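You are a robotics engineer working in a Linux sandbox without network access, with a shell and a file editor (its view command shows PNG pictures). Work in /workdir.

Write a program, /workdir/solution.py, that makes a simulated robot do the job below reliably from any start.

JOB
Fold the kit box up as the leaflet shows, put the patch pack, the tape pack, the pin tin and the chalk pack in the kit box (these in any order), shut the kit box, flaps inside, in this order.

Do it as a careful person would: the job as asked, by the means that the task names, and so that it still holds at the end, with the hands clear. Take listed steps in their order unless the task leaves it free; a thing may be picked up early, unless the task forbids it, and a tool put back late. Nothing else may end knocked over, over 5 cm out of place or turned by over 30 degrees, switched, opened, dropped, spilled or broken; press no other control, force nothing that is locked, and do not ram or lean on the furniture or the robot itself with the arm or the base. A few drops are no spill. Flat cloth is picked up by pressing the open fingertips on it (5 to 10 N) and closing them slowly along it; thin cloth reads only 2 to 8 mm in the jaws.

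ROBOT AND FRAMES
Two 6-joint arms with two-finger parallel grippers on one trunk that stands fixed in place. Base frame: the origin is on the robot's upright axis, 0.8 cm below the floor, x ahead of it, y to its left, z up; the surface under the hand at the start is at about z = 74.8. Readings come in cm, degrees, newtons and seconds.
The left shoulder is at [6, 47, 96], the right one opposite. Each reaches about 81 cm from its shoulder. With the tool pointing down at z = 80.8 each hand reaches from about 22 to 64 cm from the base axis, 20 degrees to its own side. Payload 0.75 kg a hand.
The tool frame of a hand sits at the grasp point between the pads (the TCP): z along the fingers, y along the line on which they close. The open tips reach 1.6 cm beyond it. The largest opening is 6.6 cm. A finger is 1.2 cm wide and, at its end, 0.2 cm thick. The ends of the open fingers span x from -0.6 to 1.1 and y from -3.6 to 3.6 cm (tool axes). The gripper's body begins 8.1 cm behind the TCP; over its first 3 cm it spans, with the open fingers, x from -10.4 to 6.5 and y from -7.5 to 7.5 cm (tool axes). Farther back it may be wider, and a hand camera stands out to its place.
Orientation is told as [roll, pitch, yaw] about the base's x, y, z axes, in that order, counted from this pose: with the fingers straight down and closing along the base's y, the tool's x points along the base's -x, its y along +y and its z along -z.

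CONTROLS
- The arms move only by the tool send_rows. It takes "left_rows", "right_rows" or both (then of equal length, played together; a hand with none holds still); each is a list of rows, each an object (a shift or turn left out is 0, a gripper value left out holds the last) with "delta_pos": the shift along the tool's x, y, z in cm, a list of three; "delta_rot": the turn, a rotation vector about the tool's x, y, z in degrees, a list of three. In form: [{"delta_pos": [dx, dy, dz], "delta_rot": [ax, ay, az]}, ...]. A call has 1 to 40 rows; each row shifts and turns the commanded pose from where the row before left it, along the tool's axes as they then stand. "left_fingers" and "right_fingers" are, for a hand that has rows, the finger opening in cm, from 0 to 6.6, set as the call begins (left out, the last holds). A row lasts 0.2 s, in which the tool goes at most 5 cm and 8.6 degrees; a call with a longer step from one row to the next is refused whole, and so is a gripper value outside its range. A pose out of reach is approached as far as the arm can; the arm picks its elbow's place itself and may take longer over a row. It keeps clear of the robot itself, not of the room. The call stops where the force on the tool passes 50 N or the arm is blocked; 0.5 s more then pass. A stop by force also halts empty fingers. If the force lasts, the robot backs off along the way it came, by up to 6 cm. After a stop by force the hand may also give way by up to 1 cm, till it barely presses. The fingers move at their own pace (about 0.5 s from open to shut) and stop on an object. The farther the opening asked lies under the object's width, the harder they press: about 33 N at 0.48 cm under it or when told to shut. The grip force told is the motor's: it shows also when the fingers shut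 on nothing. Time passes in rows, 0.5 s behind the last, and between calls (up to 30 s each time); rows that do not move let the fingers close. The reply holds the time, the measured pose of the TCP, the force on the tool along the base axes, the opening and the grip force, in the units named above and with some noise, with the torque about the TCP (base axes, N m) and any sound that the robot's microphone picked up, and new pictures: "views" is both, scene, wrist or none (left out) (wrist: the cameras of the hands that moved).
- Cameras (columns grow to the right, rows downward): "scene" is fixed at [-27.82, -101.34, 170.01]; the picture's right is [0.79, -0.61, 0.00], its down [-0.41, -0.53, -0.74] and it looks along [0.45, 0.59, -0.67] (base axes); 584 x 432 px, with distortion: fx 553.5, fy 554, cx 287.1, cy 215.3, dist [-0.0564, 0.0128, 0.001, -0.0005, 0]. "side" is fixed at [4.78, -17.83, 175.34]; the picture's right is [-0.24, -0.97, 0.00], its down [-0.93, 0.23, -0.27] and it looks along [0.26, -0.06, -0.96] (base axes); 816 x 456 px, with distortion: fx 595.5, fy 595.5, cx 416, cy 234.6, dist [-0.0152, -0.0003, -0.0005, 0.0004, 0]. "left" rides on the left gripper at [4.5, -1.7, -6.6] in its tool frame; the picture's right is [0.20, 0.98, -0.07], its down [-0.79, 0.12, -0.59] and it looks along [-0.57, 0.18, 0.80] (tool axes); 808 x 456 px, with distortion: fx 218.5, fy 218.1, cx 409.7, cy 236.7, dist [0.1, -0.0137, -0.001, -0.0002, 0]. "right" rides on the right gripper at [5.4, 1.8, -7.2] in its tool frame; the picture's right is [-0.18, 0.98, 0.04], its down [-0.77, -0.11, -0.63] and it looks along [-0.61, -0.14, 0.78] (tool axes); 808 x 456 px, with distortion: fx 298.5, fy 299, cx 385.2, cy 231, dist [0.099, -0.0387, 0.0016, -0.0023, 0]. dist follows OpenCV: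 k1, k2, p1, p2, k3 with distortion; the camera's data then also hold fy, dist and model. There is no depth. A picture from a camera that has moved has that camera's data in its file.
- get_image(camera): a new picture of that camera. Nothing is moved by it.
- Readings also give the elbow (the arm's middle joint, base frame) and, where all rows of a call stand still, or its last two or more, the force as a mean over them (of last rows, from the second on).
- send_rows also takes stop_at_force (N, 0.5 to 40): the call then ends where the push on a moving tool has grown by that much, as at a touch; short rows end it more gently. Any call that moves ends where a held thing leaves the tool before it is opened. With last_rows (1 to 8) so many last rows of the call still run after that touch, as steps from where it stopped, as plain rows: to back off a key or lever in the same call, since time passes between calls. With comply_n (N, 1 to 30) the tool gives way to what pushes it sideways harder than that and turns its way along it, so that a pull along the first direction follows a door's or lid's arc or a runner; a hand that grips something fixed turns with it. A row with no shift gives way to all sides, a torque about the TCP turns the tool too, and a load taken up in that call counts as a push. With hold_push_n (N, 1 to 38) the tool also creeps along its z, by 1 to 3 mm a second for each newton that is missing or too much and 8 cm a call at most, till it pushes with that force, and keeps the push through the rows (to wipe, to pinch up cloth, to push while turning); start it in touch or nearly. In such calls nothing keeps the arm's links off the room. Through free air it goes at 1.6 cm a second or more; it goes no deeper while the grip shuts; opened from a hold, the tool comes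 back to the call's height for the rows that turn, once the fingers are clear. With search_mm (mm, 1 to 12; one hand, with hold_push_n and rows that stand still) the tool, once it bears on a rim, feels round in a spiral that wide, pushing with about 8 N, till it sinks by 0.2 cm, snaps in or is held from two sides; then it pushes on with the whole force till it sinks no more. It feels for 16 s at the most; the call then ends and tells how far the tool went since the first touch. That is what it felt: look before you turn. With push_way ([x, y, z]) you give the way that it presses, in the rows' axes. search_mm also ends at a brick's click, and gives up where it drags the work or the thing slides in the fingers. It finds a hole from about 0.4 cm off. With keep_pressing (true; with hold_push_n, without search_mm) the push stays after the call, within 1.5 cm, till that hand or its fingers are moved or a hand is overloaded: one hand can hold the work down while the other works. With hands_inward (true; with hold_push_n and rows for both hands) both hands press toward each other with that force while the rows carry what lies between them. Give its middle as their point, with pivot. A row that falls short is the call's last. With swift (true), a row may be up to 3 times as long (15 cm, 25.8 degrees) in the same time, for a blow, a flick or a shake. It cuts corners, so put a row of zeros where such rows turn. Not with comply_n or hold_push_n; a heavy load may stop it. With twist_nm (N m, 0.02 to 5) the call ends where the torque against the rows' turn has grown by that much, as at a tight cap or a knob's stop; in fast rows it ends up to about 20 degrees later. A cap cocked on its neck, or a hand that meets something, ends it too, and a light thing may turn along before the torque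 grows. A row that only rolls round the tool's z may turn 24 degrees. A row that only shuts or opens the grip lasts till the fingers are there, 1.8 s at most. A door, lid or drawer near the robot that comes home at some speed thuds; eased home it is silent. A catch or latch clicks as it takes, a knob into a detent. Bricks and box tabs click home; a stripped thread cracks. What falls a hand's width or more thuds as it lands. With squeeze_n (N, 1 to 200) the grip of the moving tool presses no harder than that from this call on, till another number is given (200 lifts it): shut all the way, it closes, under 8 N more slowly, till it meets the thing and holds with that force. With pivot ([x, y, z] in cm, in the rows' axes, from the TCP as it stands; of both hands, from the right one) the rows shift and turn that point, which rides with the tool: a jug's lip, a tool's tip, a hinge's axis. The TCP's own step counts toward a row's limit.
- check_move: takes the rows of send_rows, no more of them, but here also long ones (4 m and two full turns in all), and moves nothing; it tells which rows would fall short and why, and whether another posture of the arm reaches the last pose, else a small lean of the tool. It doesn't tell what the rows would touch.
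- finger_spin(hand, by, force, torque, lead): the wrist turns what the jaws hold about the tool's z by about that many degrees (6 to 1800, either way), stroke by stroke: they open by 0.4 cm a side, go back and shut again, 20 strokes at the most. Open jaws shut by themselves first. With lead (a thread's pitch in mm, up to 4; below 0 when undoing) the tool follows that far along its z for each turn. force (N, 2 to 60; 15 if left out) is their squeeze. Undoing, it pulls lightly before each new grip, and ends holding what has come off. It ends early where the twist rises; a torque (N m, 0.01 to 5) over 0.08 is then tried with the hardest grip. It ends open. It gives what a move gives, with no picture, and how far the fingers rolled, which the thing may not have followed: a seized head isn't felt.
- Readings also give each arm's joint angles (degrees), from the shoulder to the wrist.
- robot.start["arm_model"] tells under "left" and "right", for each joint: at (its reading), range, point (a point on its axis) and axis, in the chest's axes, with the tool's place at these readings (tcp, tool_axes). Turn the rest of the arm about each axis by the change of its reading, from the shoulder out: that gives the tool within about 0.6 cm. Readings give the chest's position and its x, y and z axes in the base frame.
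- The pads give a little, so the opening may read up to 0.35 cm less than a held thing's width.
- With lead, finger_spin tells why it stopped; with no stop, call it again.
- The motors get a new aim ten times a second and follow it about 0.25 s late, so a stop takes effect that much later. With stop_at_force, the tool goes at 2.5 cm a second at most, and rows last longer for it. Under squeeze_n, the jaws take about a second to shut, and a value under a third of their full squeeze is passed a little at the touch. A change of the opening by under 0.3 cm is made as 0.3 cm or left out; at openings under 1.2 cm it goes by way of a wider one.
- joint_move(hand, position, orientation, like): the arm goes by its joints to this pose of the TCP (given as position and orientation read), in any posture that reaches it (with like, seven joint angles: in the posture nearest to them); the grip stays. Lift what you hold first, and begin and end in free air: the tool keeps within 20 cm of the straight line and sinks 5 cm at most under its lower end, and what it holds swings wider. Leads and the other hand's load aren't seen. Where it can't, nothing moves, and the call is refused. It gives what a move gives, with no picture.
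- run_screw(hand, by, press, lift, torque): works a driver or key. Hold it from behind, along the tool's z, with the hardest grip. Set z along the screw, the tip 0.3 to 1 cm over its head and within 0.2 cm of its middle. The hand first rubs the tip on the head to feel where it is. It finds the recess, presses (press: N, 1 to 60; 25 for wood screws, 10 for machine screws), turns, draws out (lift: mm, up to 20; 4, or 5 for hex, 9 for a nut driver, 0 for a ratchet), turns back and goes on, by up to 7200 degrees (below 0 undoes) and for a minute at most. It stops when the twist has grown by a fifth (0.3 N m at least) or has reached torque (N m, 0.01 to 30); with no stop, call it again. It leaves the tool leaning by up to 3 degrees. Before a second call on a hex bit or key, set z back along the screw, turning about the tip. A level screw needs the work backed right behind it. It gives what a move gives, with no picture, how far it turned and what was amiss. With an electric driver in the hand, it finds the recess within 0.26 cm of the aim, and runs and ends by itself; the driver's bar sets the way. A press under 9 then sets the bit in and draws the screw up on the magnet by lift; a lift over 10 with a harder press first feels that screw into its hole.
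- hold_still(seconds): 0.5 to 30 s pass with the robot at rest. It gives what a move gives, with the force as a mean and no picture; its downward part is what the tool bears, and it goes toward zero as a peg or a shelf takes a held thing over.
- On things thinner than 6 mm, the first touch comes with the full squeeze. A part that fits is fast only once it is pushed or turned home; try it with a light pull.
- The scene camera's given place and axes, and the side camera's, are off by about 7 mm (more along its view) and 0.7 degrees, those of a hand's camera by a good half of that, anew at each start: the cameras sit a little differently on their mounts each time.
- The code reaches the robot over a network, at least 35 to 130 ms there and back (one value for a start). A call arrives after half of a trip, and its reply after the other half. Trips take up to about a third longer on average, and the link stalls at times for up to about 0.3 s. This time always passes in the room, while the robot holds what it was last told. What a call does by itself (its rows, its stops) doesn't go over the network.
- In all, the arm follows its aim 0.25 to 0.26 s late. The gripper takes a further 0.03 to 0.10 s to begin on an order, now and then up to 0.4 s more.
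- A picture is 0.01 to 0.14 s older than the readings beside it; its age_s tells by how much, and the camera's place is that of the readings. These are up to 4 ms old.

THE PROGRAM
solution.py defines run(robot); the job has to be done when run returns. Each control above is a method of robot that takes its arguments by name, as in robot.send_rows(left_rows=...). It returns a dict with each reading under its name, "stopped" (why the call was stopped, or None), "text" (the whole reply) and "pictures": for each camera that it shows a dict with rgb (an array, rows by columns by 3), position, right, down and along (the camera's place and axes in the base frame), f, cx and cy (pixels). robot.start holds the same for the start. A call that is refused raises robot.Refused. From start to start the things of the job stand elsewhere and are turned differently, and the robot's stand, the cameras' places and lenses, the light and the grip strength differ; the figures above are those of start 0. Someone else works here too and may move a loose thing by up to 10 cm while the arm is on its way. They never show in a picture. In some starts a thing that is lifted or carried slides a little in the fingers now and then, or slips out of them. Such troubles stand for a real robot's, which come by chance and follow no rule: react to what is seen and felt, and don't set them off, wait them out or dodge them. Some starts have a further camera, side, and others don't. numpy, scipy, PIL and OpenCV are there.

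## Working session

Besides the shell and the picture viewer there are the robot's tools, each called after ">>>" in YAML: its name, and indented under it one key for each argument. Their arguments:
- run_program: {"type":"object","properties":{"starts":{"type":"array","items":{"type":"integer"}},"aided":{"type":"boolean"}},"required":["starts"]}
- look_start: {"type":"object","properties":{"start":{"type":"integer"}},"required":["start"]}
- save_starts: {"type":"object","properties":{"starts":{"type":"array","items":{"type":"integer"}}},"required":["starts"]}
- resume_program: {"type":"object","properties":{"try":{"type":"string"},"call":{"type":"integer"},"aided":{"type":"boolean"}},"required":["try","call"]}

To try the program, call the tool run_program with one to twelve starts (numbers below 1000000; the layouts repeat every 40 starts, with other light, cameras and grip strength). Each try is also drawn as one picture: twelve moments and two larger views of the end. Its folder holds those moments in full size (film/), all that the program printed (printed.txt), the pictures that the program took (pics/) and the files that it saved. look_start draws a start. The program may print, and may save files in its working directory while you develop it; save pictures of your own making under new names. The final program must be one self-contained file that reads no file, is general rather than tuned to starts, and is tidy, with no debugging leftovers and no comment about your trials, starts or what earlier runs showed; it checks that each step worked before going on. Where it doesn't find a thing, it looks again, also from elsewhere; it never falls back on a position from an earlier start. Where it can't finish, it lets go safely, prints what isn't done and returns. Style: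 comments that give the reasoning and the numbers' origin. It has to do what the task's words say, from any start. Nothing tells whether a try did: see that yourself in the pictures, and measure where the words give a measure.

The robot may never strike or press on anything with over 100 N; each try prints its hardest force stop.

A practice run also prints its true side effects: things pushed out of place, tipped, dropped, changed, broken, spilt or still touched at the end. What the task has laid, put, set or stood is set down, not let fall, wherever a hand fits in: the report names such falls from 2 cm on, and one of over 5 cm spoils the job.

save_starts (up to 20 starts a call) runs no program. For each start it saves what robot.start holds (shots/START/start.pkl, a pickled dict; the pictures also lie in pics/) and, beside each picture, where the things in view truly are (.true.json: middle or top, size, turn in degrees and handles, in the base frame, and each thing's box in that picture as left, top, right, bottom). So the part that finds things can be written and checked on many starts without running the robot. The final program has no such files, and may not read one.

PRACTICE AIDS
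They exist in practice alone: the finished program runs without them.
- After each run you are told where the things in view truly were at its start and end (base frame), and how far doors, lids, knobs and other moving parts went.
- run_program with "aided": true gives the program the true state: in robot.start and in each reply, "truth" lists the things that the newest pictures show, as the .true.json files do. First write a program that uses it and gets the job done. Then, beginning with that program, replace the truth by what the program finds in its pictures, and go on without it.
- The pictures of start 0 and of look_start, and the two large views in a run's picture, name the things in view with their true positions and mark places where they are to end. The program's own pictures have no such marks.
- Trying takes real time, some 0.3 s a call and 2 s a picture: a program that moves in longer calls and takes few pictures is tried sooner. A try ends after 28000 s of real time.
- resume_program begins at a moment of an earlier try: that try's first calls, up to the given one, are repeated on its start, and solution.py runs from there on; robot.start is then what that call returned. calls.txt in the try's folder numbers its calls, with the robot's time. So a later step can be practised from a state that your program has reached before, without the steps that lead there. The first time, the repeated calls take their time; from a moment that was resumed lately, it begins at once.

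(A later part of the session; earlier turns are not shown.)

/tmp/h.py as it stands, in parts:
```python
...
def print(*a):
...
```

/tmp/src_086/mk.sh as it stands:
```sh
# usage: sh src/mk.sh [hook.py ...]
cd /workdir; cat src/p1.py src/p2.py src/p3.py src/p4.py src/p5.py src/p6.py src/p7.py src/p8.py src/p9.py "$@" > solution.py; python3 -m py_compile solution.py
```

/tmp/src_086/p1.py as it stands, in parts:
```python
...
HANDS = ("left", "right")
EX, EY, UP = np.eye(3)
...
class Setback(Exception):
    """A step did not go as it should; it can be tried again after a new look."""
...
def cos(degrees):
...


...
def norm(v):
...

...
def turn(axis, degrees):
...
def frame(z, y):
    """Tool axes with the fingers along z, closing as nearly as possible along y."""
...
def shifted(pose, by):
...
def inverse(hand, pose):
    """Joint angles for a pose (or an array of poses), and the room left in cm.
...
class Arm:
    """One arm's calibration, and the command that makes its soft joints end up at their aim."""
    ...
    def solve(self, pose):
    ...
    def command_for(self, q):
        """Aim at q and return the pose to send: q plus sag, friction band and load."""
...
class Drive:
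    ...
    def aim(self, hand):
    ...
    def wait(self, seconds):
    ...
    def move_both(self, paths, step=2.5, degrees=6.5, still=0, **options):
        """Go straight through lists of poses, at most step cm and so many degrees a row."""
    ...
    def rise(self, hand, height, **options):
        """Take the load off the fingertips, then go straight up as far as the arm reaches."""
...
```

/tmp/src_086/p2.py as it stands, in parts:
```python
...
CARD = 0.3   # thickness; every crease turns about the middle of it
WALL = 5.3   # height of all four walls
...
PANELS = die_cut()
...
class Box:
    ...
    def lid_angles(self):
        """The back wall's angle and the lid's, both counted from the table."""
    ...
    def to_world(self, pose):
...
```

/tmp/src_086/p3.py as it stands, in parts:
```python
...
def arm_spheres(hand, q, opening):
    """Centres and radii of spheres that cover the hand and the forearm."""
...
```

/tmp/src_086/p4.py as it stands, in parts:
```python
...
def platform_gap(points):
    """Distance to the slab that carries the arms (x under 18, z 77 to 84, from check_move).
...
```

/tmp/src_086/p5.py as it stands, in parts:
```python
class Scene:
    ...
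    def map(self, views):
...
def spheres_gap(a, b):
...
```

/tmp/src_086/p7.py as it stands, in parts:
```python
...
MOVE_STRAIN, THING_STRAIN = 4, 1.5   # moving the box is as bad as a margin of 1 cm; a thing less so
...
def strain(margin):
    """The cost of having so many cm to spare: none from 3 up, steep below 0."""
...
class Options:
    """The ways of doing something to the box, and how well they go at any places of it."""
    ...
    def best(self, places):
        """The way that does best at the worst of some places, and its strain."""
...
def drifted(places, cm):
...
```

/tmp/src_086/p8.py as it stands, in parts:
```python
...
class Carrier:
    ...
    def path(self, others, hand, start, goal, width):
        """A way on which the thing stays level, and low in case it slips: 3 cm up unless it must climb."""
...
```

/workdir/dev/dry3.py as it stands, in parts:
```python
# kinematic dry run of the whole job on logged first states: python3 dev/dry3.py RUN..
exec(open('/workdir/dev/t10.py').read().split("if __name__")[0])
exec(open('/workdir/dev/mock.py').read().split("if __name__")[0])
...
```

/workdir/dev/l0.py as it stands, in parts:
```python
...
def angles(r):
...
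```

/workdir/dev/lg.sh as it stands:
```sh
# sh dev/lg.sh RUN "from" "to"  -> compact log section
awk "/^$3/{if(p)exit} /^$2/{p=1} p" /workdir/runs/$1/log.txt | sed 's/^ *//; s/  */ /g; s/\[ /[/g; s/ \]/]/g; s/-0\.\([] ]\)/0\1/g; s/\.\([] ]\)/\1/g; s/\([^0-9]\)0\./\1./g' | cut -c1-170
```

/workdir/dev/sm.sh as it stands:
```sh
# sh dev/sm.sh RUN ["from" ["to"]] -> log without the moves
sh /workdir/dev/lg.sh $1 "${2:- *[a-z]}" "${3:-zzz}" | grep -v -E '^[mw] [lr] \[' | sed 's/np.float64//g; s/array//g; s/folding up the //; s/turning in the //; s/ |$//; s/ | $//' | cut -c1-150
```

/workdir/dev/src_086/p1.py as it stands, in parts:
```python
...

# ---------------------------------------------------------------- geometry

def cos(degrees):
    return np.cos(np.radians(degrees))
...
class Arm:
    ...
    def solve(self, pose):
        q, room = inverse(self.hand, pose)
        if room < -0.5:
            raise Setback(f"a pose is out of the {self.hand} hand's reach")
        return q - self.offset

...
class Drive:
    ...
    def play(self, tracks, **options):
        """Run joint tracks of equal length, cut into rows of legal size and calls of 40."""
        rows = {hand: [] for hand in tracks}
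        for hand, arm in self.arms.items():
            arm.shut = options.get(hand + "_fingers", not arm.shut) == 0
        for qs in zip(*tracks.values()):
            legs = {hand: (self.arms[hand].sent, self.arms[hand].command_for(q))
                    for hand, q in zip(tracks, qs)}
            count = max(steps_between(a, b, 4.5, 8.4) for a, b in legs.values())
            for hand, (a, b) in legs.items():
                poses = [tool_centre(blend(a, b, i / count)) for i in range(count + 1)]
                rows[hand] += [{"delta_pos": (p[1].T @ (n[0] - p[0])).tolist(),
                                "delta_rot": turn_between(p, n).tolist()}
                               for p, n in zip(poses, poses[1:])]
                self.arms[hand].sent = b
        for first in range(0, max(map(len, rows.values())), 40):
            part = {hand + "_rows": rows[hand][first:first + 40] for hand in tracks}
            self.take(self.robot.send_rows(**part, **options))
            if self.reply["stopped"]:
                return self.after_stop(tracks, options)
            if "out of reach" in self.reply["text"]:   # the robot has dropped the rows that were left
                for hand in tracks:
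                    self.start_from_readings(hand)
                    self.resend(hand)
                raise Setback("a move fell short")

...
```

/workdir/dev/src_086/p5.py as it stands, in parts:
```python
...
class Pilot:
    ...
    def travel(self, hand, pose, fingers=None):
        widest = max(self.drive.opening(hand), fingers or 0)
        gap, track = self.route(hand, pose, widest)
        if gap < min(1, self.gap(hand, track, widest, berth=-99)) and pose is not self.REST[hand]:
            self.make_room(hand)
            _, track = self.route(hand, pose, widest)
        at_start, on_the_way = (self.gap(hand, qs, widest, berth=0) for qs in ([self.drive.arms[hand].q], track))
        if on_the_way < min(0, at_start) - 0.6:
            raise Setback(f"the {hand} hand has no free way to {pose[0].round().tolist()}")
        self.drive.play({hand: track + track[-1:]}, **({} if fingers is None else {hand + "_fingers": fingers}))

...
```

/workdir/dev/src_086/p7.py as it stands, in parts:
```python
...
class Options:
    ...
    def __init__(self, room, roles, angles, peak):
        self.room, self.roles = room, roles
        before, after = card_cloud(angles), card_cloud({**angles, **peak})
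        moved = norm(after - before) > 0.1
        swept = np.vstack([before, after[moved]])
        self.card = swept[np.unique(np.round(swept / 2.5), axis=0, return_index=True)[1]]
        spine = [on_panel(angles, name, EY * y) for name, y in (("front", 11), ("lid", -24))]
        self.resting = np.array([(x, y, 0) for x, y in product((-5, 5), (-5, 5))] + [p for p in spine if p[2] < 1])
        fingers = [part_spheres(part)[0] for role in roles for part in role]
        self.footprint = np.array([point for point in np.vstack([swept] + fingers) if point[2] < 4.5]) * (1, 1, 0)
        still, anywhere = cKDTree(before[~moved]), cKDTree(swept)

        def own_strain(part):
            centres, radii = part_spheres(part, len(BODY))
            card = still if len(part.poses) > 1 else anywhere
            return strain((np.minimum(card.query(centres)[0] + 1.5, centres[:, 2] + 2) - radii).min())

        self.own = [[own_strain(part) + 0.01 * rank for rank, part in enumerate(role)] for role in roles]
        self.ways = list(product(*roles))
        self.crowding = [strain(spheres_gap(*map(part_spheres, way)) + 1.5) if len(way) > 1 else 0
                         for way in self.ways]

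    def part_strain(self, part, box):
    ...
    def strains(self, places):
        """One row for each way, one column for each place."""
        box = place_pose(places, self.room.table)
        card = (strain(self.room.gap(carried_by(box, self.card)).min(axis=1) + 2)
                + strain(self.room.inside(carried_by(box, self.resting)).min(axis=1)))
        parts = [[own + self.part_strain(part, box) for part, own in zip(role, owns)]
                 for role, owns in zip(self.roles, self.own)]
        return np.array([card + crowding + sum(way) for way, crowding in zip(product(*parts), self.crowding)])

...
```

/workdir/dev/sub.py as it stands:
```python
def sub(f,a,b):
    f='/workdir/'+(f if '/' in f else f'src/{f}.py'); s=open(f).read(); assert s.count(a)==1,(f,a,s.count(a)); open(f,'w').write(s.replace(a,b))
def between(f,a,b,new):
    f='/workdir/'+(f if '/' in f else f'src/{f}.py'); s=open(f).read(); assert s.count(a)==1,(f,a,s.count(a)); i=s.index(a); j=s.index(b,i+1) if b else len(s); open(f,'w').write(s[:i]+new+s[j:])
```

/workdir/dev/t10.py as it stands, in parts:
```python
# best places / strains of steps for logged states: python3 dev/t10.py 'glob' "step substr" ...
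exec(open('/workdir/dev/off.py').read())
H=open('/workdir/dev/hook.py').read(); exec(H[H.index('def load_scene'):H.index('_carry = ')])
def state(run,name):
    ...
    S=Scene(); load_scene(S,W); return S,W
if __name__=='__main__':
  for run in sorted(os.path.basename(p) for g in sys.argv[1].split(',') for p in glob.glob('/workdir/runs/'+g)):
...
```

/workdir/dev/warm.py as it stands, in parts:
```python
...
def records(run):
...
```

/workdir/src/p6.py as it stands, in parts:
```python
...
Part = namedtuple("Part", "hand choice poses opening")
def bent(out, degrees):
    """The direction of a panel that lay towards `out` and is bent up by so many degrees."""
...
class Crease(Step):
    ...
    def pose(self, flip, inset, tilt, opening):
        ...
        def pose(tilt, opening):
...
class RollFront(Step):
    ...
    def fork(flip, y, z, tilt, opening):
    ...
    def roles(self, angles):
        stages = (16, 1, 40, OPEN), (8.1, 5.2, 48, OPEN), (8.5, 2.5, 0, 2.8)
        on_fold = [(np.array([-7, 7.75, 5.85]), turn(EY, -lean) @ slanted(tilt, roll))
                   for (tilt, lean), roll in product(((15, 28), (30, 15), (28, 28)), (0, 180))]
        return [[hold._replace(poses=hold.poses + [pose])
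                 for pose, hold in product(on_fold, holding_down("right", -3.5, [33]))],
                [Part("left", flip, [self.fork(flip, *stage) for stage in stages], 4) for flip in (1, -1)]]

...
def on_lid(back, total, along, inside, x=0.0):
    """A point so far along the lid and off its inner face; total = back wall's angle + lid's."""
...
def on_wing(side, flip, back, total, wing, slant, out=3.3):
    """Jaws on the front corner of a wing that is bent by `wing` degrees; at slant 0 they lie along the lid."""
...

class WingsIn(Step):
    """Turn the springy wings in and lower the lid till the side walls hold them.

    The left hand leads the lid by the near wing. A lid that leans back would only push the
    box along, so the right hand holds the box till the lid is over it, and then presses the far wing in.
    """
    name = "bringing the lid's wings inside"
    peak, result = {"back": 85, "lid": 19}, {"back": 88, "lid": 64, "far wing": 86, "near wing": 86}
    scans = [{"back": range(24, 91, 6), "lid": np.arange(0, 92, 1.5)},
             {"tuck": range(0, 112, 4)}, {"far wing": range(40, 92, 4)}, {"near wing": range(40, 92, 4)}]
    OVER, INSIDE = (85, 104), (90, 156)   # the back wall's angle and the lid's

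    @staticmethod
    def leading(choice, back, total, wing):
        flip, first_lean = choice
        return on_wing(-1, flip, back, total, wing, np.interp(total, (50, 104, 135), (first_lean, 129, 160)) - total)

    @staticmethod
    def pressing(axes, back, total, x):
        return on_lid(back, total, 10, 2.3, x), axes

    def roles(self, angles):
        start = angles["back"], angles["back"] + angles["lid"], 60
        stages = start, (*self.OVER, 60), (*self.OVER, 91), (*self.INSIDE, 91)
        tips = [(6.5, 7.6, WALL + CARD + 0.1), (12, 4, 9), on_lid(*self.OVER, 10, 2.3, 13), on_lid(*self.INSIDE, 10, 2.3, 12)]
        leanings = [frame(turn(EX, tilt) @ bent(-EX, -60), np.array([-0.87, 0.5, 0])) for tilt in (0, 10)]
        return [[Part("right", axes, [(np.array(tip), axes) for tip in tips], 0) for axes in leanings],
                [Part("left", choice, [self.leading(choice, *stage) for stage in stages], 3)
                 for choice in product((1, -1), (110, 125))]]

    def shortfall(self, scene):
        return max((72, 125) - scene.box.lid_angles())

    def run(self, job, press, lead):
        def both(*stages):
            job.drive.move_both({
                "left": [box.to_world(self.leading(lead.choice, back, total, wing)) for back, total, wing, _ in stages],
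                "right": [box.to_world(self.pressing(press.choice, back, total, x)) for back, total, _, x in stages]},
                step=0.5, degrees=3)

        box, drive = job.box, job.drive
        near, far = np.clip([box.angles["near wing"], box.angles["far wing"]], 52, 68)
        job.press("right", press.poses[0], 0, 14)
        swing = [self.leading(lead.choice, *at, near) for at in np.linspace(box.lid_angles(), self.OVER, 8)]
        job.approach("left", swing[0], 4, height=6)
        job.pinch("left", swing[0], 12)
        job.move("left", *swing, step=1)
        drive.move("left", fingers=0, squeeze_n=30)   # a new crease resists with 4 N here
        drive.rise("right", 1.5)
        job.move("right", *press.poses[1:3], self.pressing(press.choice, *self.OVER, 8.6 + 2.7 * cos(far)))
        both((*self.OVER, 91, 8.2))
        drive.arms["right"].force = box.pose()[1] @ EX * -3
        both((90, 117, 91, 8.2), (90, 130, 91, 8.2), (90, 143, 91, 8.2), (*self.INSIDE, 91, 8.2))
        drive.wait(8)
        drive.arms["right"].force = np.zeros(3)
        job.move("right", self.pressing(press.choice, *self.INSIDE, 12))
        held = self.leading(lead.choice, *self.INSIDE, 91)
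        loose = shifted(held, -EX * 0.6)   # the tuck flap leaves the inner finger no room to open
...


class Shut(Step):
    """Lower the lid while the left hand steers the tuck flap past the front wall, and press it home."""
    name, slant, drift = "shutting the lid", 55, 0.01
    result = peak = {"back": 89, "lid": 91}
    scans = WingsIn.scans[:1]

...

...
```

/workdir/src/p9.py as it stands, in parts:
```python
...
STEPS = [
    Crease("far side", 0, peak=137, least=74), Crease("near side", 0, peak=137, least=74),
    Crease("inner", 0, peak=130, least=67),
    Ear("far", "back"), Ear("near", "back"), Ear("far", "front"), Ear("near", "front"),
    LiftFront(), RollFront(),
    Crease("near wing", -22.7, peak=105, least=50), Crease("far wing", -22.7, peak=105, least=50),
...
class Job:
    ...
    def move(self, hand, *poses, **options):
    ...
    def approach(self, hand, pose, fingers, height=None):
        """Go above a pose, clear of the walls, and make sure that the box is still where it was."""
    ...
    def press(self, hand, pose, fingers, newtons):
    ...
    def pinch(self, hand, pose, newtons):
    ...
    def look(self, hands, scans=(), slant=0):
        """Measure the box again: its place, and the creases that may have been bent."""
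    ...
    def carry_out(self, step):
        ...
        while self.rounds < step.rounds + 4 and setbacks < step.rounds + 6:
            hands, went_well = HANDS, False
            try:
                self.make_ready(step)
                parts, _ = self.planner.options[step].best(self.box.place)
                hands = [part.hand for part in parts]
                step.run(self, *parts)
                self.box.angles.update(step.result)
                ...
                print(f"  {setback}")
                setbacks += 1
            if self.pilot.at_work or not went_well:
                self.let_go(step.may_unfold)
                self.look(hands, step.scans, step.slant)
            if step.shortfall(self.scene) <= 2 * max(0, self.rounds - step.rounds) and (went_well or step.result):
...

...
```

```bash
cd /workdir; sh dev/lg.sh 089_start125 bringing zzz | sed 's/ t-\?[0-9.]* / /g' | sed -n '2p;30,31p;39,90p'
```

```text
moving the box to [36.0, -10.0, -30.0]
m l [-9.6 -3.6 16.3] e[-.1 -.2 .4] F[6 -3 1] w.23/13 
m r [6.6 7.6 5.6] e[.1 0 -.1] F[1 0 6] w.00/12 
m l [-8.5 -3.6 16.2] e[-.4 -.5 .4] F[-9 5 4] w.26/14 r [9.3 -4.3 14.7] e[1.1 -.3 .1] F[7 5 0] w.00/13 ba=82 li=18 fw=78 nw=86
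m l [-8.4 -.7 14.9] e[-.2 -.3 .6] F[-2 1 5] w.23/13 r [8.5 -1.7 13.3] e[.3 -.1 0] F[1 -4 1] w.00/12 ba=88 li=24 fw=96
m l [-8.3 1.1 12.6] e[-.2 -.2 .3] F[-1 1 5] w.21/13 r [8.5 -.1 11.5] e[.3 -.1 -.1] F[0 -6 0] w.00/12 li=44
m l [-8.3 2.4 10.2] e[-.1 -.3 .3] F[-1 0 5] w.23/13 r [8.5 1.1 9.5] e[.3 -.1 -.1] F[2 -6 1] w.00/13 li=57 tu=108
m l [-8.3 3.3 7.5] e[-.1 -.2 .4] F[-5 2 6] w.23/13 r [8.4 1.9 7.5] e[.2 -.1 0] F[1 -5 1] w.00/12 li=68 tu=118
w l [-8.3 3.3 7.4] e[-.2 -.2 .3] F[-7 0 4] w.23/13 r [8.4 1.9 7.4] e[.2 0 0] F[0 -6 1] w.00/12 
m r [12.1 1.8 7.2] e[.1 -.2 -.2] F[-4 -6 1] w.00/12 fw=87
m l [-8.6 3.5 7.2] e[.1 .1 .1] F[5 0 -5] w1.53/0 tu=106
m l [-8.7 10 9.4] e[0 -.1 -.1] F[5 0 -3] w1.53/0 tu=102
m l [-8.7 10 9.4] e[0 -.1 -.1] F[4 -1 -4] w1.53/0 
m l [-8.8 10 10] e[0 -.1 0] F[5 0 -2] w1.53/0 
m l [-8.7 10 10.5] e[0 -.1 0] F[4 -1 -3] w1.53/0 
m l [-8.7 10 11] e[0 -.1 .1] F[3 0 -4] w1.53/0 
m l [-8.8 10 11.5] e[0 0 .1] F[4 0 -2] w1.53/0 
m r [12.1 1.8 7.3] e[.1 -.1 -.2] F[-5 -7 0] w.00/13 
m r [12 1.7 7.7] e[0 -.2 -.3] F[0 1 -2] w.00/13 
m r [12.1 1.9 8.5] e[.1 0 .1] F[3 4 -2] w.00/13 
m r [12.1 1.8 8.9] e[.1 -.1 0] F[1 3 -2] w.00/12 
m r [12.1 1.8 9.4] e[.1 -.1 0] F[1 1 -3] w.00/13 
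[2195] look .75 [35.9 -9.8 -34.7] d[-.2 .2 -4.8] ba=83(84) li=68(67) tu=102(102) fw=85(87) nw=84(87) |
shutting the lid
m r [-.1 0 9.2] e[-.1 0 0] F[0 -3 3] w.00/21 ba=88
m l [.1 8.3 14.8] e[.1 0 0] F[-7 0 0] w3.04/0 
m l [0 6.7 9.1] e[0 0 0] F[-6 1 2] w3.04/0 
m l [0 7.4 6.1] e[0 .3 -.1] F[-8 1 2] w3.04/0 r [-.1 .7 7.7] e[-.1 .1 .1] F[0 -4 3] w.00/21 li=76
m l [.1 14.1 12.2] e[.1 0 0] F[2 0 -3] w3.04/0 
m r [-.1 1.1 5.4] e[-.1 .2 .4] F[0 2 5] w.00/20 li=90
m r [-.1 1 5.2] e[-.1 .2 .2] F[1 1 5] w.00/20 
w r [-.1 1 5.1] e[-.1 .2 .1] F[1 2 5] w.00/21 
m l [0 14.2 14.3] e[0 .1 .1] F[2 0 -3] w3.04/0 
m r [-.2 .7 8.9] e[-.2 -.2 -.1] F[0 0 -3] w.00/21 
[2260] look .45 [35.9 -9.9 -35] d[0 0 -.3] ba=90(90) li=92(92) |
[2277] look .46 [35.9 -9.9 -34.8] d[0 -.1 -.1] ba=90(90) li=92(92) |
[2277] look6 .46 [35.8 -9.9 -34.8] d[0 -.1 -.1] ba=90(90) li=92(92) |
[2277] look13 .47 [35.9 -9.9 -34.8] d[0 -.1 -.1] ba=90(90) li=92(92) |
The kit box is folded, packed and shut.
sim 2312 real 288
```

```bash
cd /workdir; sh dev/lg.sh 088_start125 bringing zzz | sed 's/ t-\?[0-9.]* / /g' | sed -n '76,200p' | grep -E '^m l .* r \[|^[a-z][a-z]|look'; sed -n 1,30p src/p3.py
```

```text
m l [-8.5 -3.2 15.5] e[-.3 -.2 0] F[-10 3 2] w.23/15 r [9.2 -4.3 14.5] e[1 -.3 -.1] F[7 4 -2] w.00/22 ba=63 li=40 fw=89 nw=80
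m l [-8.4 -1.1 14.7] e[-.2 -.7 .8] F[4 -2 3] w.23/15 r [8.2 -1.6 13.2] e[0 -.1 -.1] F[0 -4 1] w.00/22 li=44 fw=102
m l [-8.4 .1 12.9] e[-.2 -1.4 1] F[-1 -2 9] w.26/11 r [8 -.1 11.6] e[-.2 -.1 0] F[0 -6 0] w.00/22 li=54
m l [-8.6 1.1 10.5] e[-.4 -1.7 1] F[1 -4 9] w.26/11 r [7.1 1.4 9.7] e[-1.1 .2 0] F[-2 -5 1] w.00/23 fw=83
the move was stopped in row 3 (left hand): the held thing left the tool; the commanded pose is now the measured one
[2266] look .54 [36.1 -9.2 -45.1] d[.7 .1 -9.8] ba=42(42) li=24(25) tu=99(102) fw=63(61) nw=61(60) |
moving the box to [36.0, -10.0, -30.0]
the box seems to have been moved
[2301] look .58 [36 -9.2 -44.9] d[0 0 .1] ba=42(42) li=24(25) tu=99(102) fw=63(61) nw=61(60) |
sim 2310 real 329
# ---------------------------------------------------------------- pictures

def arm_spheres(hand, q, opening):
    """Centres and radii of spheres that cover the hand and the forearm."""
    pose, points, _ = chain(hand, q)
    spheres = hand_spheres(opening)
    forearm = np.linspace(points[2], points[3], 7)[:-1]
    return np.vstack([carried_by(pose, spheres), forearm]), np.append(spheres[:, 3], [3.5] * 6)


def camera_mount(reply, hand):
    """The hand camera's pose in the hand's axes, as the robot tells it."""
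    picture = reply["pictures"][hand]
    point, axes = read_pose(reply, hand)
    camera_axes = np.column_stack([picture["right"], picture["down"], picture["along"]])
    return (picture["position"] - point) @ axes, Rotation.from_matrix(axes.T @ camera_axes).as_matrix()


def sample(image, pixels):
    """Values of an image at an array of pixel positions (0 outside)."""
    shape = pixels.shape[:-1] + image.shape[2:]
    if not pixels.size:
        return np.zeros(shape)
    return cv2.remap(image, np.float32(pixels).reshape(len(pixels), -1, 2), None, cv2.INTER_LINEAR).reshape(shape)


class View:
    """A hand camera's picture, freed of its lens distortion."""

    def __init__(self, drive, hand):
```

```bash
cd /workdir; cat > /tmp/e.py <<'E'
import sys; sys.path.insert(0,'/workdir/dev')
from sub import *
between('p6','class WingsIn(Step):','class Shut(Step):','''class WingsIn(Step):
    """Turn the springy wings in and lower the lid till the side walls hold them.

    The left hand leads the lid by the near wing. A lid that leans back would only push the box
    along, so the right hand holds the box till the lid is over it, and then presses the far wing in.
    """
    name = "bringing the lid's wings inside"
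    peak, result = {"back": 85, "lid": 19}, {"back": 85, "lid": 66, "far wing": 86, "near wing": 86}
    scans = [{"back": range(24, 91, 6), "lid": np.arange(0, 92, 1.5)},
             {"tuck": range(0, 112, 4)}, {"far wing": range(40, 92, 4)}, {"near wing": range(40, 92, 4)}]
    # The back wall's angle, the lid's, how far the box is dragged, and the left hand's slant.
    # The wings pass the back ears only if the back wall stands upright: the drag and a hand that
    # turns ahead of the lid both pull it up. The slant also keeps the inner finger off the tuck flap.
    OVER = 85, 104, 0, 12
    DOWN = (85, 104, 0, 22), (90, 117, 1.5, 26), (90, 130, 3, 30), (90, 143, 3, 19), (90, 155, 3, 7)

    @staticmethod
    def leading(flip, wing, back, total, drag, slant):
        return shifted(on_wing(-1, flip, back, total, wing, slant), EY * drag)

    @staticmethod
    def pressing(axes, x, back, total, drag, _):
        return on_lid(back, total, 10, 2.3, x) + EY * drag, axes

    def roles(self, angles):
        leads, presses = [], []
        for slant, flip in product((50, 65, 80), (1, -1)):
            start = angles["back"], angles["back"] + angles["lid"], 0, slant
            stages = (60, *start), (60, *self.OVER), (91, *self.DOWN[0]), (91, *self.DOWN[-1])
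            leads.append(Part("left", (flip, slant), [self.leading(flip, *stage) for stage in stages], 3))
        for tilt in (0, 10, 20):   # leaning outwards, and turned so that its bracket is out of the lid's way
            axes = frame(turn(EX, tilt) @ bent(-EX, -60), turn(UP, 150) @ EX)
            poses = [(np.array(tip), axes) for tip in ((6.5, 7.6, WALL + CARD + 0.1), (12, 4, 9))]
            poses += [self.pressing(axes, 13, *self.OVER), self.pressing(axes, 11.5, *self.DOWN[-1])]
            presses.append(Part("right", axes, poses, 0))
        return [presses[:2], leads]

    def shortfall(self, scene):
        return max((72, 125) - scene.box.lid_angles())

    def run(self, job, press, lead):
        box, drive, (flip, slant) = job.box, job.drive, lead.choice
        on_rim, *to_the_wing, aside = press.poses
        near, far = np.clip([box.angles["near wing"], box.angles["far wing"]], 52, 68)
        job.press("right", on_rim, 0, 14)
        swing = [self.leading(flip, near, *stage) for stage in np.linspace((*box.lid_angles(), 0, slant), self.OVER, 8)]
        job.approach("left", swing[0], 4, height=6)
        job.pinch("left", swing[0], 16)
        job.move("left", *swing, step=1)
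        drive.rise("right", 1.5)
        job.move("right", *to_the_wing, self.pressing(press.choice, 8.6 + 2.7 * cos(far), *self.OVER))
        for stages, newtons in ((self.DOWN[:1], 0), (self.DOWN[1:], 3)):
            drive.arms["right"].force = box.pose()[1] @ -EX * newtons
            drive.move_both({"left": [box.to_world(self.leading(flip, 91, *stage)) for stage in stages],
                             "right": [box.to_world(self.pressing(press.choice, 8.2, *stage)) for stage in stages]},
                            step=0.5, degrees=3)
        box.place = drifted(box.place, Shut.drift)
        drive.wait(8)
        drive.arms["right"].force = np.zeros(3)
        drive.move("right", shifted(drive.aim("right"), box.pose()[1] @ EX * 3.3))
        loose = shifted(drive.aim("left"), box.pose()[1] @ EX * -0.6)   # the inner finger has no room to open
        drive.move("left", loose, fingers=1.5, still=2)
        drive.move("left", shifted(loose, -loose[1][:, 2] * 7), step=1)


''')
sub('p6','55, 0.01','55, 3')
sub('p6','(0, 10, 20):   # leaning','(0, 12):   # leaning')
sub('p6','presses[:2], leads','presses, leads')
sub('p6','on_rim, *to_the_wing, aside = press.poses','on_rim, *to_the_wing, _ = press.poses')
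E
python3 /tmp/e.py; python3 dev/t10.py '086*' bringing; cat > /tmp/a.py <<'E'
exec(open('/workdir/dev/t10.py').read().split("if __name__")[0])
for run in sorted(os.path.basename(p) for p in glob.glob('/workdir/runs/086*')):
    S,W=state(run,'locking'); st=[s for s in STEPS if 'locking' in s.name][0]
    near=[d for k,d in records(run) if k=='near' and 'locking' in d['step']][0]; S.box.place=near['before'][0]
    A={**dict.fromkeys(PANELS,0.)}
    for s in STEPS[:STEPS.index(st)]: A.update(s.result)
    O=Options(S.room,st.roles(A),A,st.peak); (hold,roll),c=O.best(S.box.place)
    a=Arm.__new__(Arm); a.__dict__.update(W['arms']['right']); b=Arm.__new__(Arm); b.__dict__.update(W['arms']['left'])
    a.force=-UP*42; a.trim*=0; q=a.solve(S.box.to_world(hold.poses[1])); cmd=a.command_for(q); qc=inverse('right',cmd)[0]
    ql=b.solve(S.box.to_world(st.fork(roll.choice,8.3,1.7,0,0.8)))
    R=arm_spheres('right',qc,0); L=arm_spheres('left',ql,1); D=norm(R[0][:,None]-L[0])-R[1][:,None]-L[1]; i,j=np.unravel_index(D.argmin(),D.shape)
    P=platform_gap(R[0])-R[1]
    print(run[-3:],S.box.place.round(),'%.1f'%c,'q',np.degrees(q).round(),'rx',hold.poses[1][1][:,0].round(1),'flip',roll.choice,'gap %.1f'%D.min(),i,j,'plat %.1f'%P.min(),P.argmin(),'cmd',cmd[0].round(1))
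E
python3 /tmp/a.py
```

```text
125 bring 0.1@[38, -10, -38] n36 
136 bring 0.1@[36, -12, -30] n26 
142 bring 0.1@[38, -10, -38] n30 
151 bring 0.1@[38, -10, -38] n38 
156 bring 0.2@[36, -12, -30] n28 
158 bring 0.1@[36, -10, -30] n29 
160 bring 0.1@[36, -10, -30] n14 
161 bring 1.4@[34, -10, -22] n6 
163 bring 0.3@[36, -12, -30] n25 
168 bring 0.1@[36, -12, -30] n22 
125 [42. -0. -8.] 0.1 q [ 68.  51.  61. -29.  50.  -0.] rx [ 0.1 -1.  -0.2] flip 1 gap 4.1 1 7 plat 4.7 0 cmd [35.5  7.1 78.1]
136 [39. -3.  8.] 3.6 q [ 68.  37.  91. -33.  32.  -4.] rx [ 0.1 -1.  -0.2] flip 1 gap 3.2 1 7 plat 1.1 0 cmd [31.5  0.5 77.3]
142 [38.  4.  0.] 0.2 q [ 66.  44.  75.   2.  28. 152.] rx [-0.1  0.9  0.5] flip 1 gap 2.8 0 1 plat 1.7 1 cmd [29.9  8.7 75.7]
151 [38.  2.  0.] 0.1 q [ 66.  41.  80.   3.  25. 154.] rx [-0.1  0.9  0.5] flip 1 gap 2.6 0 1 plat 2.2 1 cmd [30.4  8.  78. ]
156 [40.  4. -7.] 0.1 q [ 67.  51.  64.  -7.  33. -13.] rx [ 0.1 -0.9 -0.5] flip 1 gap 3.1 1 1 plat 3.3 0 cmd [32.4 11.3 75.7]
158 [38.  4.  1.] 0.1 q [ 68.  46.  73.  -6.  30. 155.] rx [-0.1  0.9  0.5] flip 1 gap 2.4 0 7 plat 0.9 1 cmd [29.5  9.7 76.4]
160 [36.  8.  7.] 3.8 q [ 70.  49.  66.   3.  31. 148.] rx [-0.1  0.9  0.5] flip 1 gap 3.1 0 7 plat -1.1 1 cmd [26.6 12.8 75.1]
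161 [37. -5.  1.] 50.1 q [ 64.  33. 100.   6.  15. 148.] rx [-0.1  0.9  0.5] flip 1 gap 3.4 0 1 plat 0.6 1 cmd [28.9  0.5 75.3]
163 [40.  2. -8.] 0.1 q [ 72.  55.  55. -30.  51.   4.] rx [ 0.1 -1.  -0.2] flip 1 gap 4.7 1 7 plat 2.2 0 cmd [33.   9.9 77. ]
168 [39. -5.  8.] 5.5 q [ 69.  35.  96. -34.  27.  -4.] rx [ 0.1 -1.  -0.2] flip 1 gap 3.6 1 7 plat -0.0 0 cmd [30.1 -0.1 75.7]
```

```bash
cd /workdir; cat > /tmp/e.py <<'E'
import sys; sys.path.insert(0,'/workdir/dev')
from sub import *
sub('p6','''        return [[hold._replace(poses=hold.poses + [pose])
''','''        return [[hold._replace(poses=hold.poses + [pose, shifted(pose, -UP * 4)])   # the command for 40 N
''')
sub('p1','''

# ---------------------------------------------------------------- geometry''','''

class OutOfReach(Setback):
    """An arm cannot get where it should; the same way would fail again."""


# ---------------------------------------------------------------- geometry''')
sub('p1','raise Setback(f"a pose is out of','raise OutOfReach(f"a pose is out of')
sub('p1','raise Setback("a move fell short")','raise OutOfReach("a move fell short")')
sub('p5','raise Setback(f"the {hand} hand has no free way','raise OutOfReach(f"the {hand} hand has no free way')
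sub('p7','''        self.crowding = [strain(spheres_gap(*map(part_spheres, way)) + 1.5) if len(way) > 1 else 0
                         for way in self.ways]
''','''        self.handicaps = [strain(spheres_gap(*map(part_spheres, way)) + 1.5) if len(way) > 1 else 0
                          for way in self.ways]

    def shun(self, failed):
        self.handicaps = [handicap + MOVE_STRAIN * (way is failed) for way, handicap in zip(self.ways, self.handicaps)]
''')
sub('p7','[card + crowding + sum(way) for way, crowding in zip(product(*parts), self.crowding)]','[card + handicap + sum(way) for way, handicap in zip(product(*parts), self.handicaps)]')
sub('p9','''            hands, went_well = HANDS, False
''','''            options, parts, went_well = self.planner.options[step], (), False
''')
sub('p9','''                parts, _ = self.planner.options[step].best(self.box.place)
                hands = [part.hand for part in parts]
''','''                parts, _ = options.best(self.box.place)
''')
sub('p9','''                setbacks += 1
''','''                setbacks += 1
                if isinstance(setback, OutOfReach):
                    options.shun(parts)
''')
sub('p9','self.look(hands, step.scans, step.slant)','self.look([part.hand for part in parts] or HANDS, step.scans, step.slant)')
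E
python3 /tmp/e.py; grep -n crowding src/p*.py; sh dev/sm.sh 086_start158 | grep -v -E 'look|find' | uniq -c | cut -c5-90 | head -90; python3 dev/warm.py 086_start125 "bending the lid" 'VERBOSE=("bringing","shutting")' 'FINE=("bringing",)' 'WingsIn.rounds=-3'
```

```text
src/p4.py:61:    crowding = np.maximum(0, 1 - cdist(sights, sights) / 0.7).sum(axis=1)
src/p4.py:62:    return np.sum((evidence - 0.18 - 0.2 * on_mat)[telling] / crowding)
  1 calibrate .95
  1 calibrate .91
  1 far side
  1 setting the patch pack aside
  1 moving the box to [40.0, -18.0, .0]
  1 near side
  1 moving the box to [40.0, -18.0, 7.5]
  1 inner
  1 far back ear
  1 setting the chalk pack aside
  1 setting the pin tin aside
  1 moving the box to [38.0, 4.0, .0]
  1 near back ear
  1 far front ear
  1 near front ear
  1 lifting the front wall
  1 locking the front wall
  1 the right hand found nothing to press on
  1 setting the pin tin aside
  1 moving the box to [40.0, 6.0, .0]
  1 the right hand found nothing to press on
  1 [2553] left hand out of reach, approached as far as the arm can: row 1 (row 1: the
  1 while letting go, a move fell short
  1 moving the box to [40.0, 6.0, .0]
  1 [3079] heard: click, click
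  1 the move was stopped in row 3 (right hand): the force on the tool passed its limit
  1 moving the box to [40.0, 6.0, .0]
  1 near wing
  1 moving the box to [40.0, 6.0, .0]
  3 the panel's edge slipped off the finger
  1 far wing
  1 tuck
  1 moving the box to [38.0, 2.0, 15.0]
  1 raising the back wall and the lid
  1 packing the tape pack
  1 packing the pin tin
  1 packing the patch pack
  1 the box seems to have been moved
  1 packing the chalk pack
  1 bending the lid forwards
  1 bringing the lid's wings inside
  2 moving the box to [36.0, -4.0, -37.5]
  1 the box seems to have been moved
  2 moving the box to [36.0, -4.0, -37.5]
  1 the box seems to have been moved
  2 moving the box to [36.0, -4.0, -37.5]
  1 the box seems to have been moved
  2 moving the box to [36.0, -4.0, -37.5]
  1 the box seems to have been moved
  1 moving the box to [36.0, -4.0, -37.5]
  1 Stopped: bringing the lid's wings inside did not succeed Not done: bringing the li
  1 sim 5324 real 4745
086_start125 call 1100 t 2057.7 bending the lid forwards
```

>>> resume_program:
  try: "086_start125"
  call: 1100
  aided: true

```text
start 125: the program ran to its end; ended at 2308 s after 231 calls; force stops 0; side effects: none; picture: runs/090_start125/film.png
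truly, at the start (base frame, cm): kit box middle [42.7, -12.5, 75.1], turned 160.0 degrees; patch pack middle [47.2, 18.7, 75.9], turned 76.0 degrees; kit box inside top [42.6, -12.6, 75.3], turned 160.0 degrees; tape pack middle [53.5, 31.0, 75.8], turned -157.0 degrees; pin tin middle [38.8, 21.2, 76.0], turned -86.0 degrees; chalk pack middle [37.7, 10.1, 75.8], turned 64.0 degrees; side wall middle [38.3, 38.9, 81.2], turned -66.0 degrees; kit box right side middle [32.0, -8.6, 75.1], turned to -0.0 degrees (shut 90.0, open 0.0); kit box right back ear middle [28.4, -18.7, 75.1], turned to 0.0 degrees (shut 90.0, open 0.0); side wall middle [35.8, 44.4, 81.2], turned -66.0 degrees; kit box right front ear middle [35.7, 1.5, 75.1], turned to -0.0 degrees (shut 90.0, open 0.0); slotted block middle [37.0, 41.7, 76.2], turned -66.0 degrees; kit box inner wall middle [48.4, 3.3, 75.1], turned to -0.0 degrees (shut 90.0, open 0.0); kit box back wall middle [39.0, -22.6, 75.1], turned to -0.0 degrees (shut 90.0, open 0.0); kit box wall top middle [47.4, 0.5, 75.1], turned to -0.0 degrees (shut 90.0, open 0.0); kit box right lid wing middle [25.8, -29.2, 75.1], turned to 0.0 degrees (shut 90.0, open 0.0)
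truly, at the end (base frame, cm): kit box middle [36.4, -8.1, 75.1], turned 147.0 degrees; kit box inside top [36.3, -8.2, 75.3], turned 147.0 degrees; side wall middle [35.8, 44.4, 81.2], turned -66.0 degrees; side wall middle [38.3, 38.9, 81.2], turned -66.0 degrees; slotted block middle [37.0, 41.7, 76.2], turned -66.0 degrees; reel rod middle [38.7, 55.0, 81.5], turned 87.0 degrees; rod collar middle [20.9, 50.1, 75.4], turned 108.0 degrees; reel rod middle [47.1, 54.5, 81.5], turned 87.0 degrees; rod block middle [42.9, 54.7, 76.3], turned -93.0 degrees; kit box left back ear middle [37.0, -17.7, 77.8], turned to 92.1 degrees (shut 90.0, open 0.0); kit box back wall middle [32.0, -14.9, 77.8], turned to 90.5 degrees (shut 90.0, open 0.0); dispenser base middle [35.7, 68.5, 76.2], turned -73.0 degrees; kit box lid middle [36.2, -8.5, 80.0], turned to 92.5 degrees (shut 90.0, open 0.0); kit box left lid wing middle [43.2, -12.9, 78.0], turned to 88.0 degrees (shut 90.0, open 0.0); kit box left side middle [43.7, -12.9, 77.8], turned to 89.7 degrees (shut 90.0, open 0.0)
truly, parts that move: kit box right side turns from 90 (shut) to 0 (open) degrees: -0 at the start, -0 to 89.6 on the way, 89.6 at the end; kit box right back ear turns from 90 (shut) to 0 (open) degrees: 0 at the start, 0 to 91.5 on the way, 91.3 at the end; kit box right front ear turns from 90 (shut) to 0 (open) degrees: -0 at the start, -0 to 89.6 on the way, 89.6 at the end; kit box inner wall turns from 90 (shut) to 0 (open) degrees: -0 at the start, -0 to 87.3 on the way, 87.3 at the end; kit box back wall turns from 90 (shut) to 0 (open) degrees: -0 at the start, -0 to 90.5 on the way, 90.5 at the end; kit box wall top turns from 90 (shut) to 0 (open) degrees: -0 at the start, -0 to 92 on the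 way, 91.9 at the end; kit box right lid wing turns from 90 (shut) to 0 (open) degrees: 0 at the start, 0 to 88.7 on the way, 88 at the end; kit box left front ear turns from 90 (shut) to 0 (open) degrees: 89.6 at the start, 89.6 to 89.6 on the way, 89.6 at the end
The kit box is folded, packed and shut.
sim 2308 real 307
```

```bash
cd /workdir; cat > dev/wi.sh <<'E'
# WingsIn digest
sh /workdir/dev/lg.sh $1 bringing zzz | sed 's/ t-\?[0-9.]* / /g; s/ w.0[0-9]\/[0-9]*//' | grep -E '^m l \[-.* r \[|^[a-zA-Z][a-z]|look'
E
sh dev/wi.sh 090_start125; cat src/p8.py
```

```text
bringing the lid's wings inside
moving the box to [36.0, -10.0, -30.0]
[2101] look .60 [36 -9.9 -29.4] d[0 .1 .6] | fw=61
m l [-8.4 -3.1 15.9] e[-.3 -.1 .1] F[-6 2 3] w.26/17 r [9.3 -4.4 14.6] e[1.1 -.4 0] F[8 5 0] ba=81 li=21 fw=79 nw=86
m l [-8.7 .5 14.4] e[-.6 -.5 .1] F[-1 -1 2] w.21/15 r [8.1 -.2 13.2] e[-.1 -.1 -.1] F[0 -6 1] li=25 fw=96
m l [-8.8 3.6 12.3] e[-.6 -.7 -.1] F[-1 -1 2] w.21/15 r [8 3 11.5] e[-.2 0 -.1] F[-1 -6 0] li=40 nw=88
m l [-8.8 4.8 10.1] e[-.6 -.9 .2] F[-1 -2 3] w.21/16 r [8 4.2 9.5] e[-.2 0 -.2] F[-1 -7 0] li=50
m l [-8.7 5.6 7.6] e[-.6 -.9 .3] F[-7 0 5] w.21/16 r [8.1 4.8 7.5] e[-.1 0 -.1] F[-1 -6 0] li=61 tu=110
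[2196] look .70 [36.4 -8 -33.3] d[-1 -.7 -3.9] ba=89(90) li=62(61) tu=97(102) fw=85(87) nw=84(87) |
shutting the lid
[2260] look .45 [36.5 -8 -33.5] d[.1 0 -.2] ba=90(90) li=92(92) |
[2277] look .47 [36.5 -8 -33.4] d[0 0 -.2] ba=90(90) li=92(92) |
[2277] look6 .47 [36.5 -8 -33.4] d[0 0 -.2] ba=90(90) li=92(92) |
[2277] look13 .47 [36.5 -8 -33.4] d[0 0 -.2] ba=90(90) li=92(92) |
The kit box is folded, packed and shut.
sim 2308 real 307
# ---------------------------------------------------------------- carrying the things

SQUEEZE = 9   # holds the heaviest pack many times over and leaves no mark on it

Transfer = namedtuple("Transfer", "hand pick width path target strain")


def grasps(name, thing):
    """Grips (hand, its pose in the thing's axes, those axes, width, dislike).

    Tilting the hand along the pads adds up to 15 cm of reach. If that is not enough
    it leans a further 12 degrees away from its shoulder, which the pads can take up.
    """
    length, width = SIZES[name]
    for hand, spin, roll in product(HANDS, (0, 30, 60) if name == "pin tin" else (0,), (0, 180, 90, 270)):
        along, across = (width, length) if roll % 180 else (length, width)
        bearing = bearing_from(hand, thing.middle) - thing.heading - spin
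        for tilt, lean in product((0, 15, -15, 30, -30, 42, -42), (0, 12)) if across < 6 else ():
            level = turn(UP, roll) @ turn(EY, tilt) @ POINTING_DOWN
            nearer_end = -level[:, 2] * (1, 1, 0) * 0.2 * along * (abs(tilt) > 40 and name != "pin tin")
            grip = (UP * (1.1 + 0.03 * lean) + level[:, 2] * 0.7 + nearer_end,
                    turn([sin(bearing), -cos(bearing), 0], lean) @ level)
            yield hand, grip, turn(UP, thing.heading + spin), across, 4 * (1 - cos(tilt)) + lean


def before_pick(pick):
    """From here the thing shows between the open fingers."""
    return shifted(pick, UP * 2 - pick[1][:, 2] * 7)


class Carrier:
    """Plans and makes the move of one thing to the best of some targets (x, y, heading)."""

    def __init__(self, job, name, targets, level, dislike):
        self.job, self.scene, self.name = job, job.scene, name
        self.targets, self.level, self.dislike = targets, level, dislike

    def hand_strain(self, others, hand, poses, opening):
        spheres = hand_spheres(opening)
        centres = carried_by(poses, spheres)
        loose, fixed = ((gaps - spheres[:, 3]).min(axis=-1)
                        for gaps in (others.query(centres)[0], self.scene.room.gap(centres)))
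        return strain(inverse(hand, poses)[1] + 0.5) + strain(2 * loose + 2.4) + strain(fixed + 1.5)

    def path(self, others, hand, start, goal, width):
        """A way on which the thing stays level, and low in case it slips: 3 cm up unless it must climb."""
        held = (self.scene.things[self.name].cloud() - start[0]) @ start[1]
        spheres = np.vstack([hand_spheres(width), np.column_stack([held, np.full(len(held), 1.3)])])
        heights = np.array([3.2, 7.2, 11, 16, 22])
        swing = Rotation.from_matrix(goal[1] @ start[1].T).as_rotvec()[2]
        for way_round in (swing, swing - np.copysign(2 * np.pi, swing)):
            share = np.linspace(0, 1, 3 + int(max(norm(goal[0] - start[0]) / 1.5, abs(way_round) * 8)))
            points = start[0] + np.outer(share, goal[0] - start[0])
            axes = about(2, way_round * share) @ start[1]
            centres = carried_by((points, axes), spheres) + UP * heights[:, None, None, None]
            gaps = np.minimum(others.query(centres)[0], self.scene.room.gap(centres)) - spheres[:, 3]
            lowest = np.minimum(gaps.min(axis=-1), 0).argmax(axis=0)
            points += np.outer(ndimage.maximum_filter1d(heights[lowest], 5), UP)
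            q, room = inverse(hand, (points, axes))
            if room.min() > -0.3 and np.abs(np.diff(q, axis=0)).max() < 0.6:
                return list(zip(points, axes)) + [goal]
        return None

    def plan(self):
        others, picks, pairs = self.scene.card_and_things(without=self.name), [], []
        thing = self.scene.things[self.name]
        for hand, grip, lying, width, dislike in grasps(self.name, thing):
            pick = thing.middle + lying @ grip[0], lying @ grip[1]
            detour = min(norm(inverse(hand, pick)[0] - self.job.drive.arms[hand].q), 0.6)
            cost = max(self.hand_strain(others, hand, pose, min(width + 2, OPEN)) for pose in (pick, before_pick(pick)))
            picks.append((cost + dislike + 4 * detour, hand, pick, grip, width))
        origins, turns = place_pose(self.targets, self.level)
        for cost, hand, pick, grip, width in sorted(picks, key=lambda p: p[0])[:16]:
            goals = origins + turns @ grip[0], turns @ grip[1]
            leaving = [self.hand_strain(others, hand, shifted(goals, UP * lift), width + 0.6) for lift in (0, 5, 9)]
            costs = cost + self.dislike + np.max(leaving, axis=0)
            pairs += [Transfer(hand, pick, width, (goals[0][i], goals[1][i]), self.targets[i], costs[i])
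                      for i in np.argsort(costs)[:2]]
        for pair in sorted(pairs, key=lambda p: p.strain):
            path = self.path(others, pair.hand, pair.pick, pair.path, pair.width)
            if path:
                return pair._replace(path=path)
        raise Setback(f"no way was found to carry the {self.name}")

    def close_in(self):
        """Look from right before the thing till it lies where it was last seen."""
        for _ in range(4):
            plan, before = self.plan(), self.scene.things[self.name]
            self.job.pilot.make_room(plan.hand)
            view = self.job.pilot.view_from(plan.hand, before_pick(plan.pick))
            if not self.scene.find([view], self.name, within=12):
                self.job.look_for(self.name)
            if norm(self.scene.things[self.name].middle - before.middle) < 1.5:
                break
        return self.plan()

    def run(self):
        drive, (hand, pick, width, path, target, _) = self.job.drive, self.close_in()
        self.job.pilot.make_room(hand)
        self.job.pilot.travel(hand, before_pick(pick), min(width + 2, OPEN))
        self.job.pilot.at_work.add(hand)
        drive.move(hand, shifted(pick, UP * 2.6))
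        drive.settle(hand)
        drive.move(hand, pick, step=0.5)
        if drive.at(hand)[0][2] > pick[0][2] + 0.7:
            raise Setback(f"a finger came down on the {self.name}")
        drive.move(hand, fingers=0, squeeze_n=SQUEEZE, still=5)
        if abs(drive.opening(hand) - width) > 0.9:
            raise Setback(f"the {self.name} is not properly between the fingers")
        try:
            self.carry(hand, path, width)
        except Setback:
            self.turn_back(hand, [pick, *path[:-1]], width)
            raise
        drive.move(hand, fingers=drive.opening(hand) + 0.8, still=3)
        self.scene.things[self.name] = Thing(np.append(target[:2], self.level), target[2], *SIZES[self.name])

    def carry(self, hand, path, width):
        drive = self.job.drive
        drive.move(hand, *path[:-1], step=2, views="wrist")
        self.job.check_place(View(drive, hand))
        drive.move(hand, shifted(path[-1], UP * 2.8))
        drive.settle(hand)
        drive.move(hand, path[-1], step=0.5)
        if drive.opening(hand) < width - 1.5:
            raise Setback(f"the {self.name} slipped out")
        if drive.at(hand)[0][2] > path[-1][0][2] + 1:
            raise Setback(f"the {self.name} came down on something")

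    def turn_back(self, hand, path, width):
        """Return the thing to where it lay; if it has slipped out, note where to look for it."""
        drive = self.job.drive
        drive.wait(1)
        here = drive.at(hand)[0]
        if drive.opening(hand) < width - 1.5:
            fallen = np.append(here[:2], self.scene.box.table)
            self.scene.things[self.name] = self.scene.things[self.name]._replace(middle=fallen)
        else:
            nearest = np.argmin([norm(point - here) for point, _ in path])
            drive.move(hand, *path[nearest::-1], step=1)


def reach_down(hand, points):
    return inverse(hand, (points, POINTING_DOWN))[1]


def set_aside(job, name, ground_now, ground_later):
    """Put a thing off the ground that is needed, where the left hand can take it from straight above.

    Ground that is needed later will do as a stage, at the price of another move.
    """
    scene, thing = job.scene, job.scene.things[name]
    spots = map_grid(2, scene.box.table).reshape(-1, 3)
    gaps = scene.room.inside(spots), scene.room.gap(spots + UP), scene.card_and_things(without=name).query(spots)[0]
    now, later = (strain(2 * (cKDTree(ground).query(spots)[0] - thing.radius - BERTH))
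                  for ground in (ground_now, ground_later))
    dislike = (sum(strain(1.5 * (gap - thing.radius)) for gap in gaps) + now + np.minimum(later, 8)
               + strain(reach_down("left", spots) + 1) + norm(spots - thing.middle) / 10)
    best = np.unique([np.argsort(dislike + strain(reach_down(hand, spots) + 4))[:90] for hand in HANDS])
    targets = np.array([(*spots[i, :2], heading) for i in best for heading in range(0, 360, 30)])
    Carrier(job, name, targets, scene.box.table, np.repeat(dislike[best], 12)).run()


class Pack(Step):
    """Set a thing down in its quarter of the box, or as near to that as there is room."""
    rounds = 2
    # The floor that is left when 1 cm is kept free for the wings and 2 cm for the tuck flap's swing.
    LOW, HIGH = np.array([-7.4, -6.6]), np.array([7.4, 5.4])

    def __init__(self, thing, slot):
        self.name, self.thing, self.slot = f"packing the {thing}", thing, np.array(slot)

    def roles(self, angles):
        return [[Part("left", None, [(np.append(self.slot[:2], 1), slanted(-8, roll))], 4) for roll in (90, 180, 270)]]

    def overhang(self, points):
        return np.maximum(self.LOW - points[..., :2], points[..., :2] - self.HIGH).max(axis=(-1, -2))

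    def shortfall(self, scene):
        return 99 * (self.thing not in scene.packed)

    def run(self, job, _):
        if self.thing not in job.scene.things:
            job.look_for(self.thing)
        box, offsets = job.box, np.arange(-9, 9.1, 0.75)
        slots = self.slot + np.array(list(product(offsets, offsets, (0, 90, 180, 270))))
        outlines = carried_by(place_pose(slots, CARD), Thing(np.zeros(3), 0, *SIZES[self.thing]).cloud())
        fits = self.overhang(outlines) < 0
        slots, outlines = slots[fits], outlines[fits]
        gaps = job.scene.card_and_things(without=self.thing).query(carried_by(box.pose(), outlines[:, 1::2]))[0]
        crosswise = np.abs(sin(slots[:, 2] - self.slot[2])) * np.subtract(*SIZES[self.thing])
        dislike = 3 * norm((slots - self.slot)[:, :2]) + 3 * crosswise + 60 * np.maximum(0, 0.9 - gaps.min(axis=1))
        targets = np.column_stack([carried_by(box.pose(), slots)[:, :2], slots[:, 2] + box.place[2]])
        Carrier(job, self.thing, targets, box.table + CARD, dislike).run()
        job.let_go()
        job.scene.find(job.look(["left"]), self.thing, within=4)
        thing = job.scene.things[self.thing]
        thing = thing._replace(middle=box.to_box(thing.middle), heading=thing.heading - box.place[2])
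        if self.overhang(thing.cloud()) < 1:
            del job.scene.things[self.thing]
            job.scene.packed[self.thing] = thing
```

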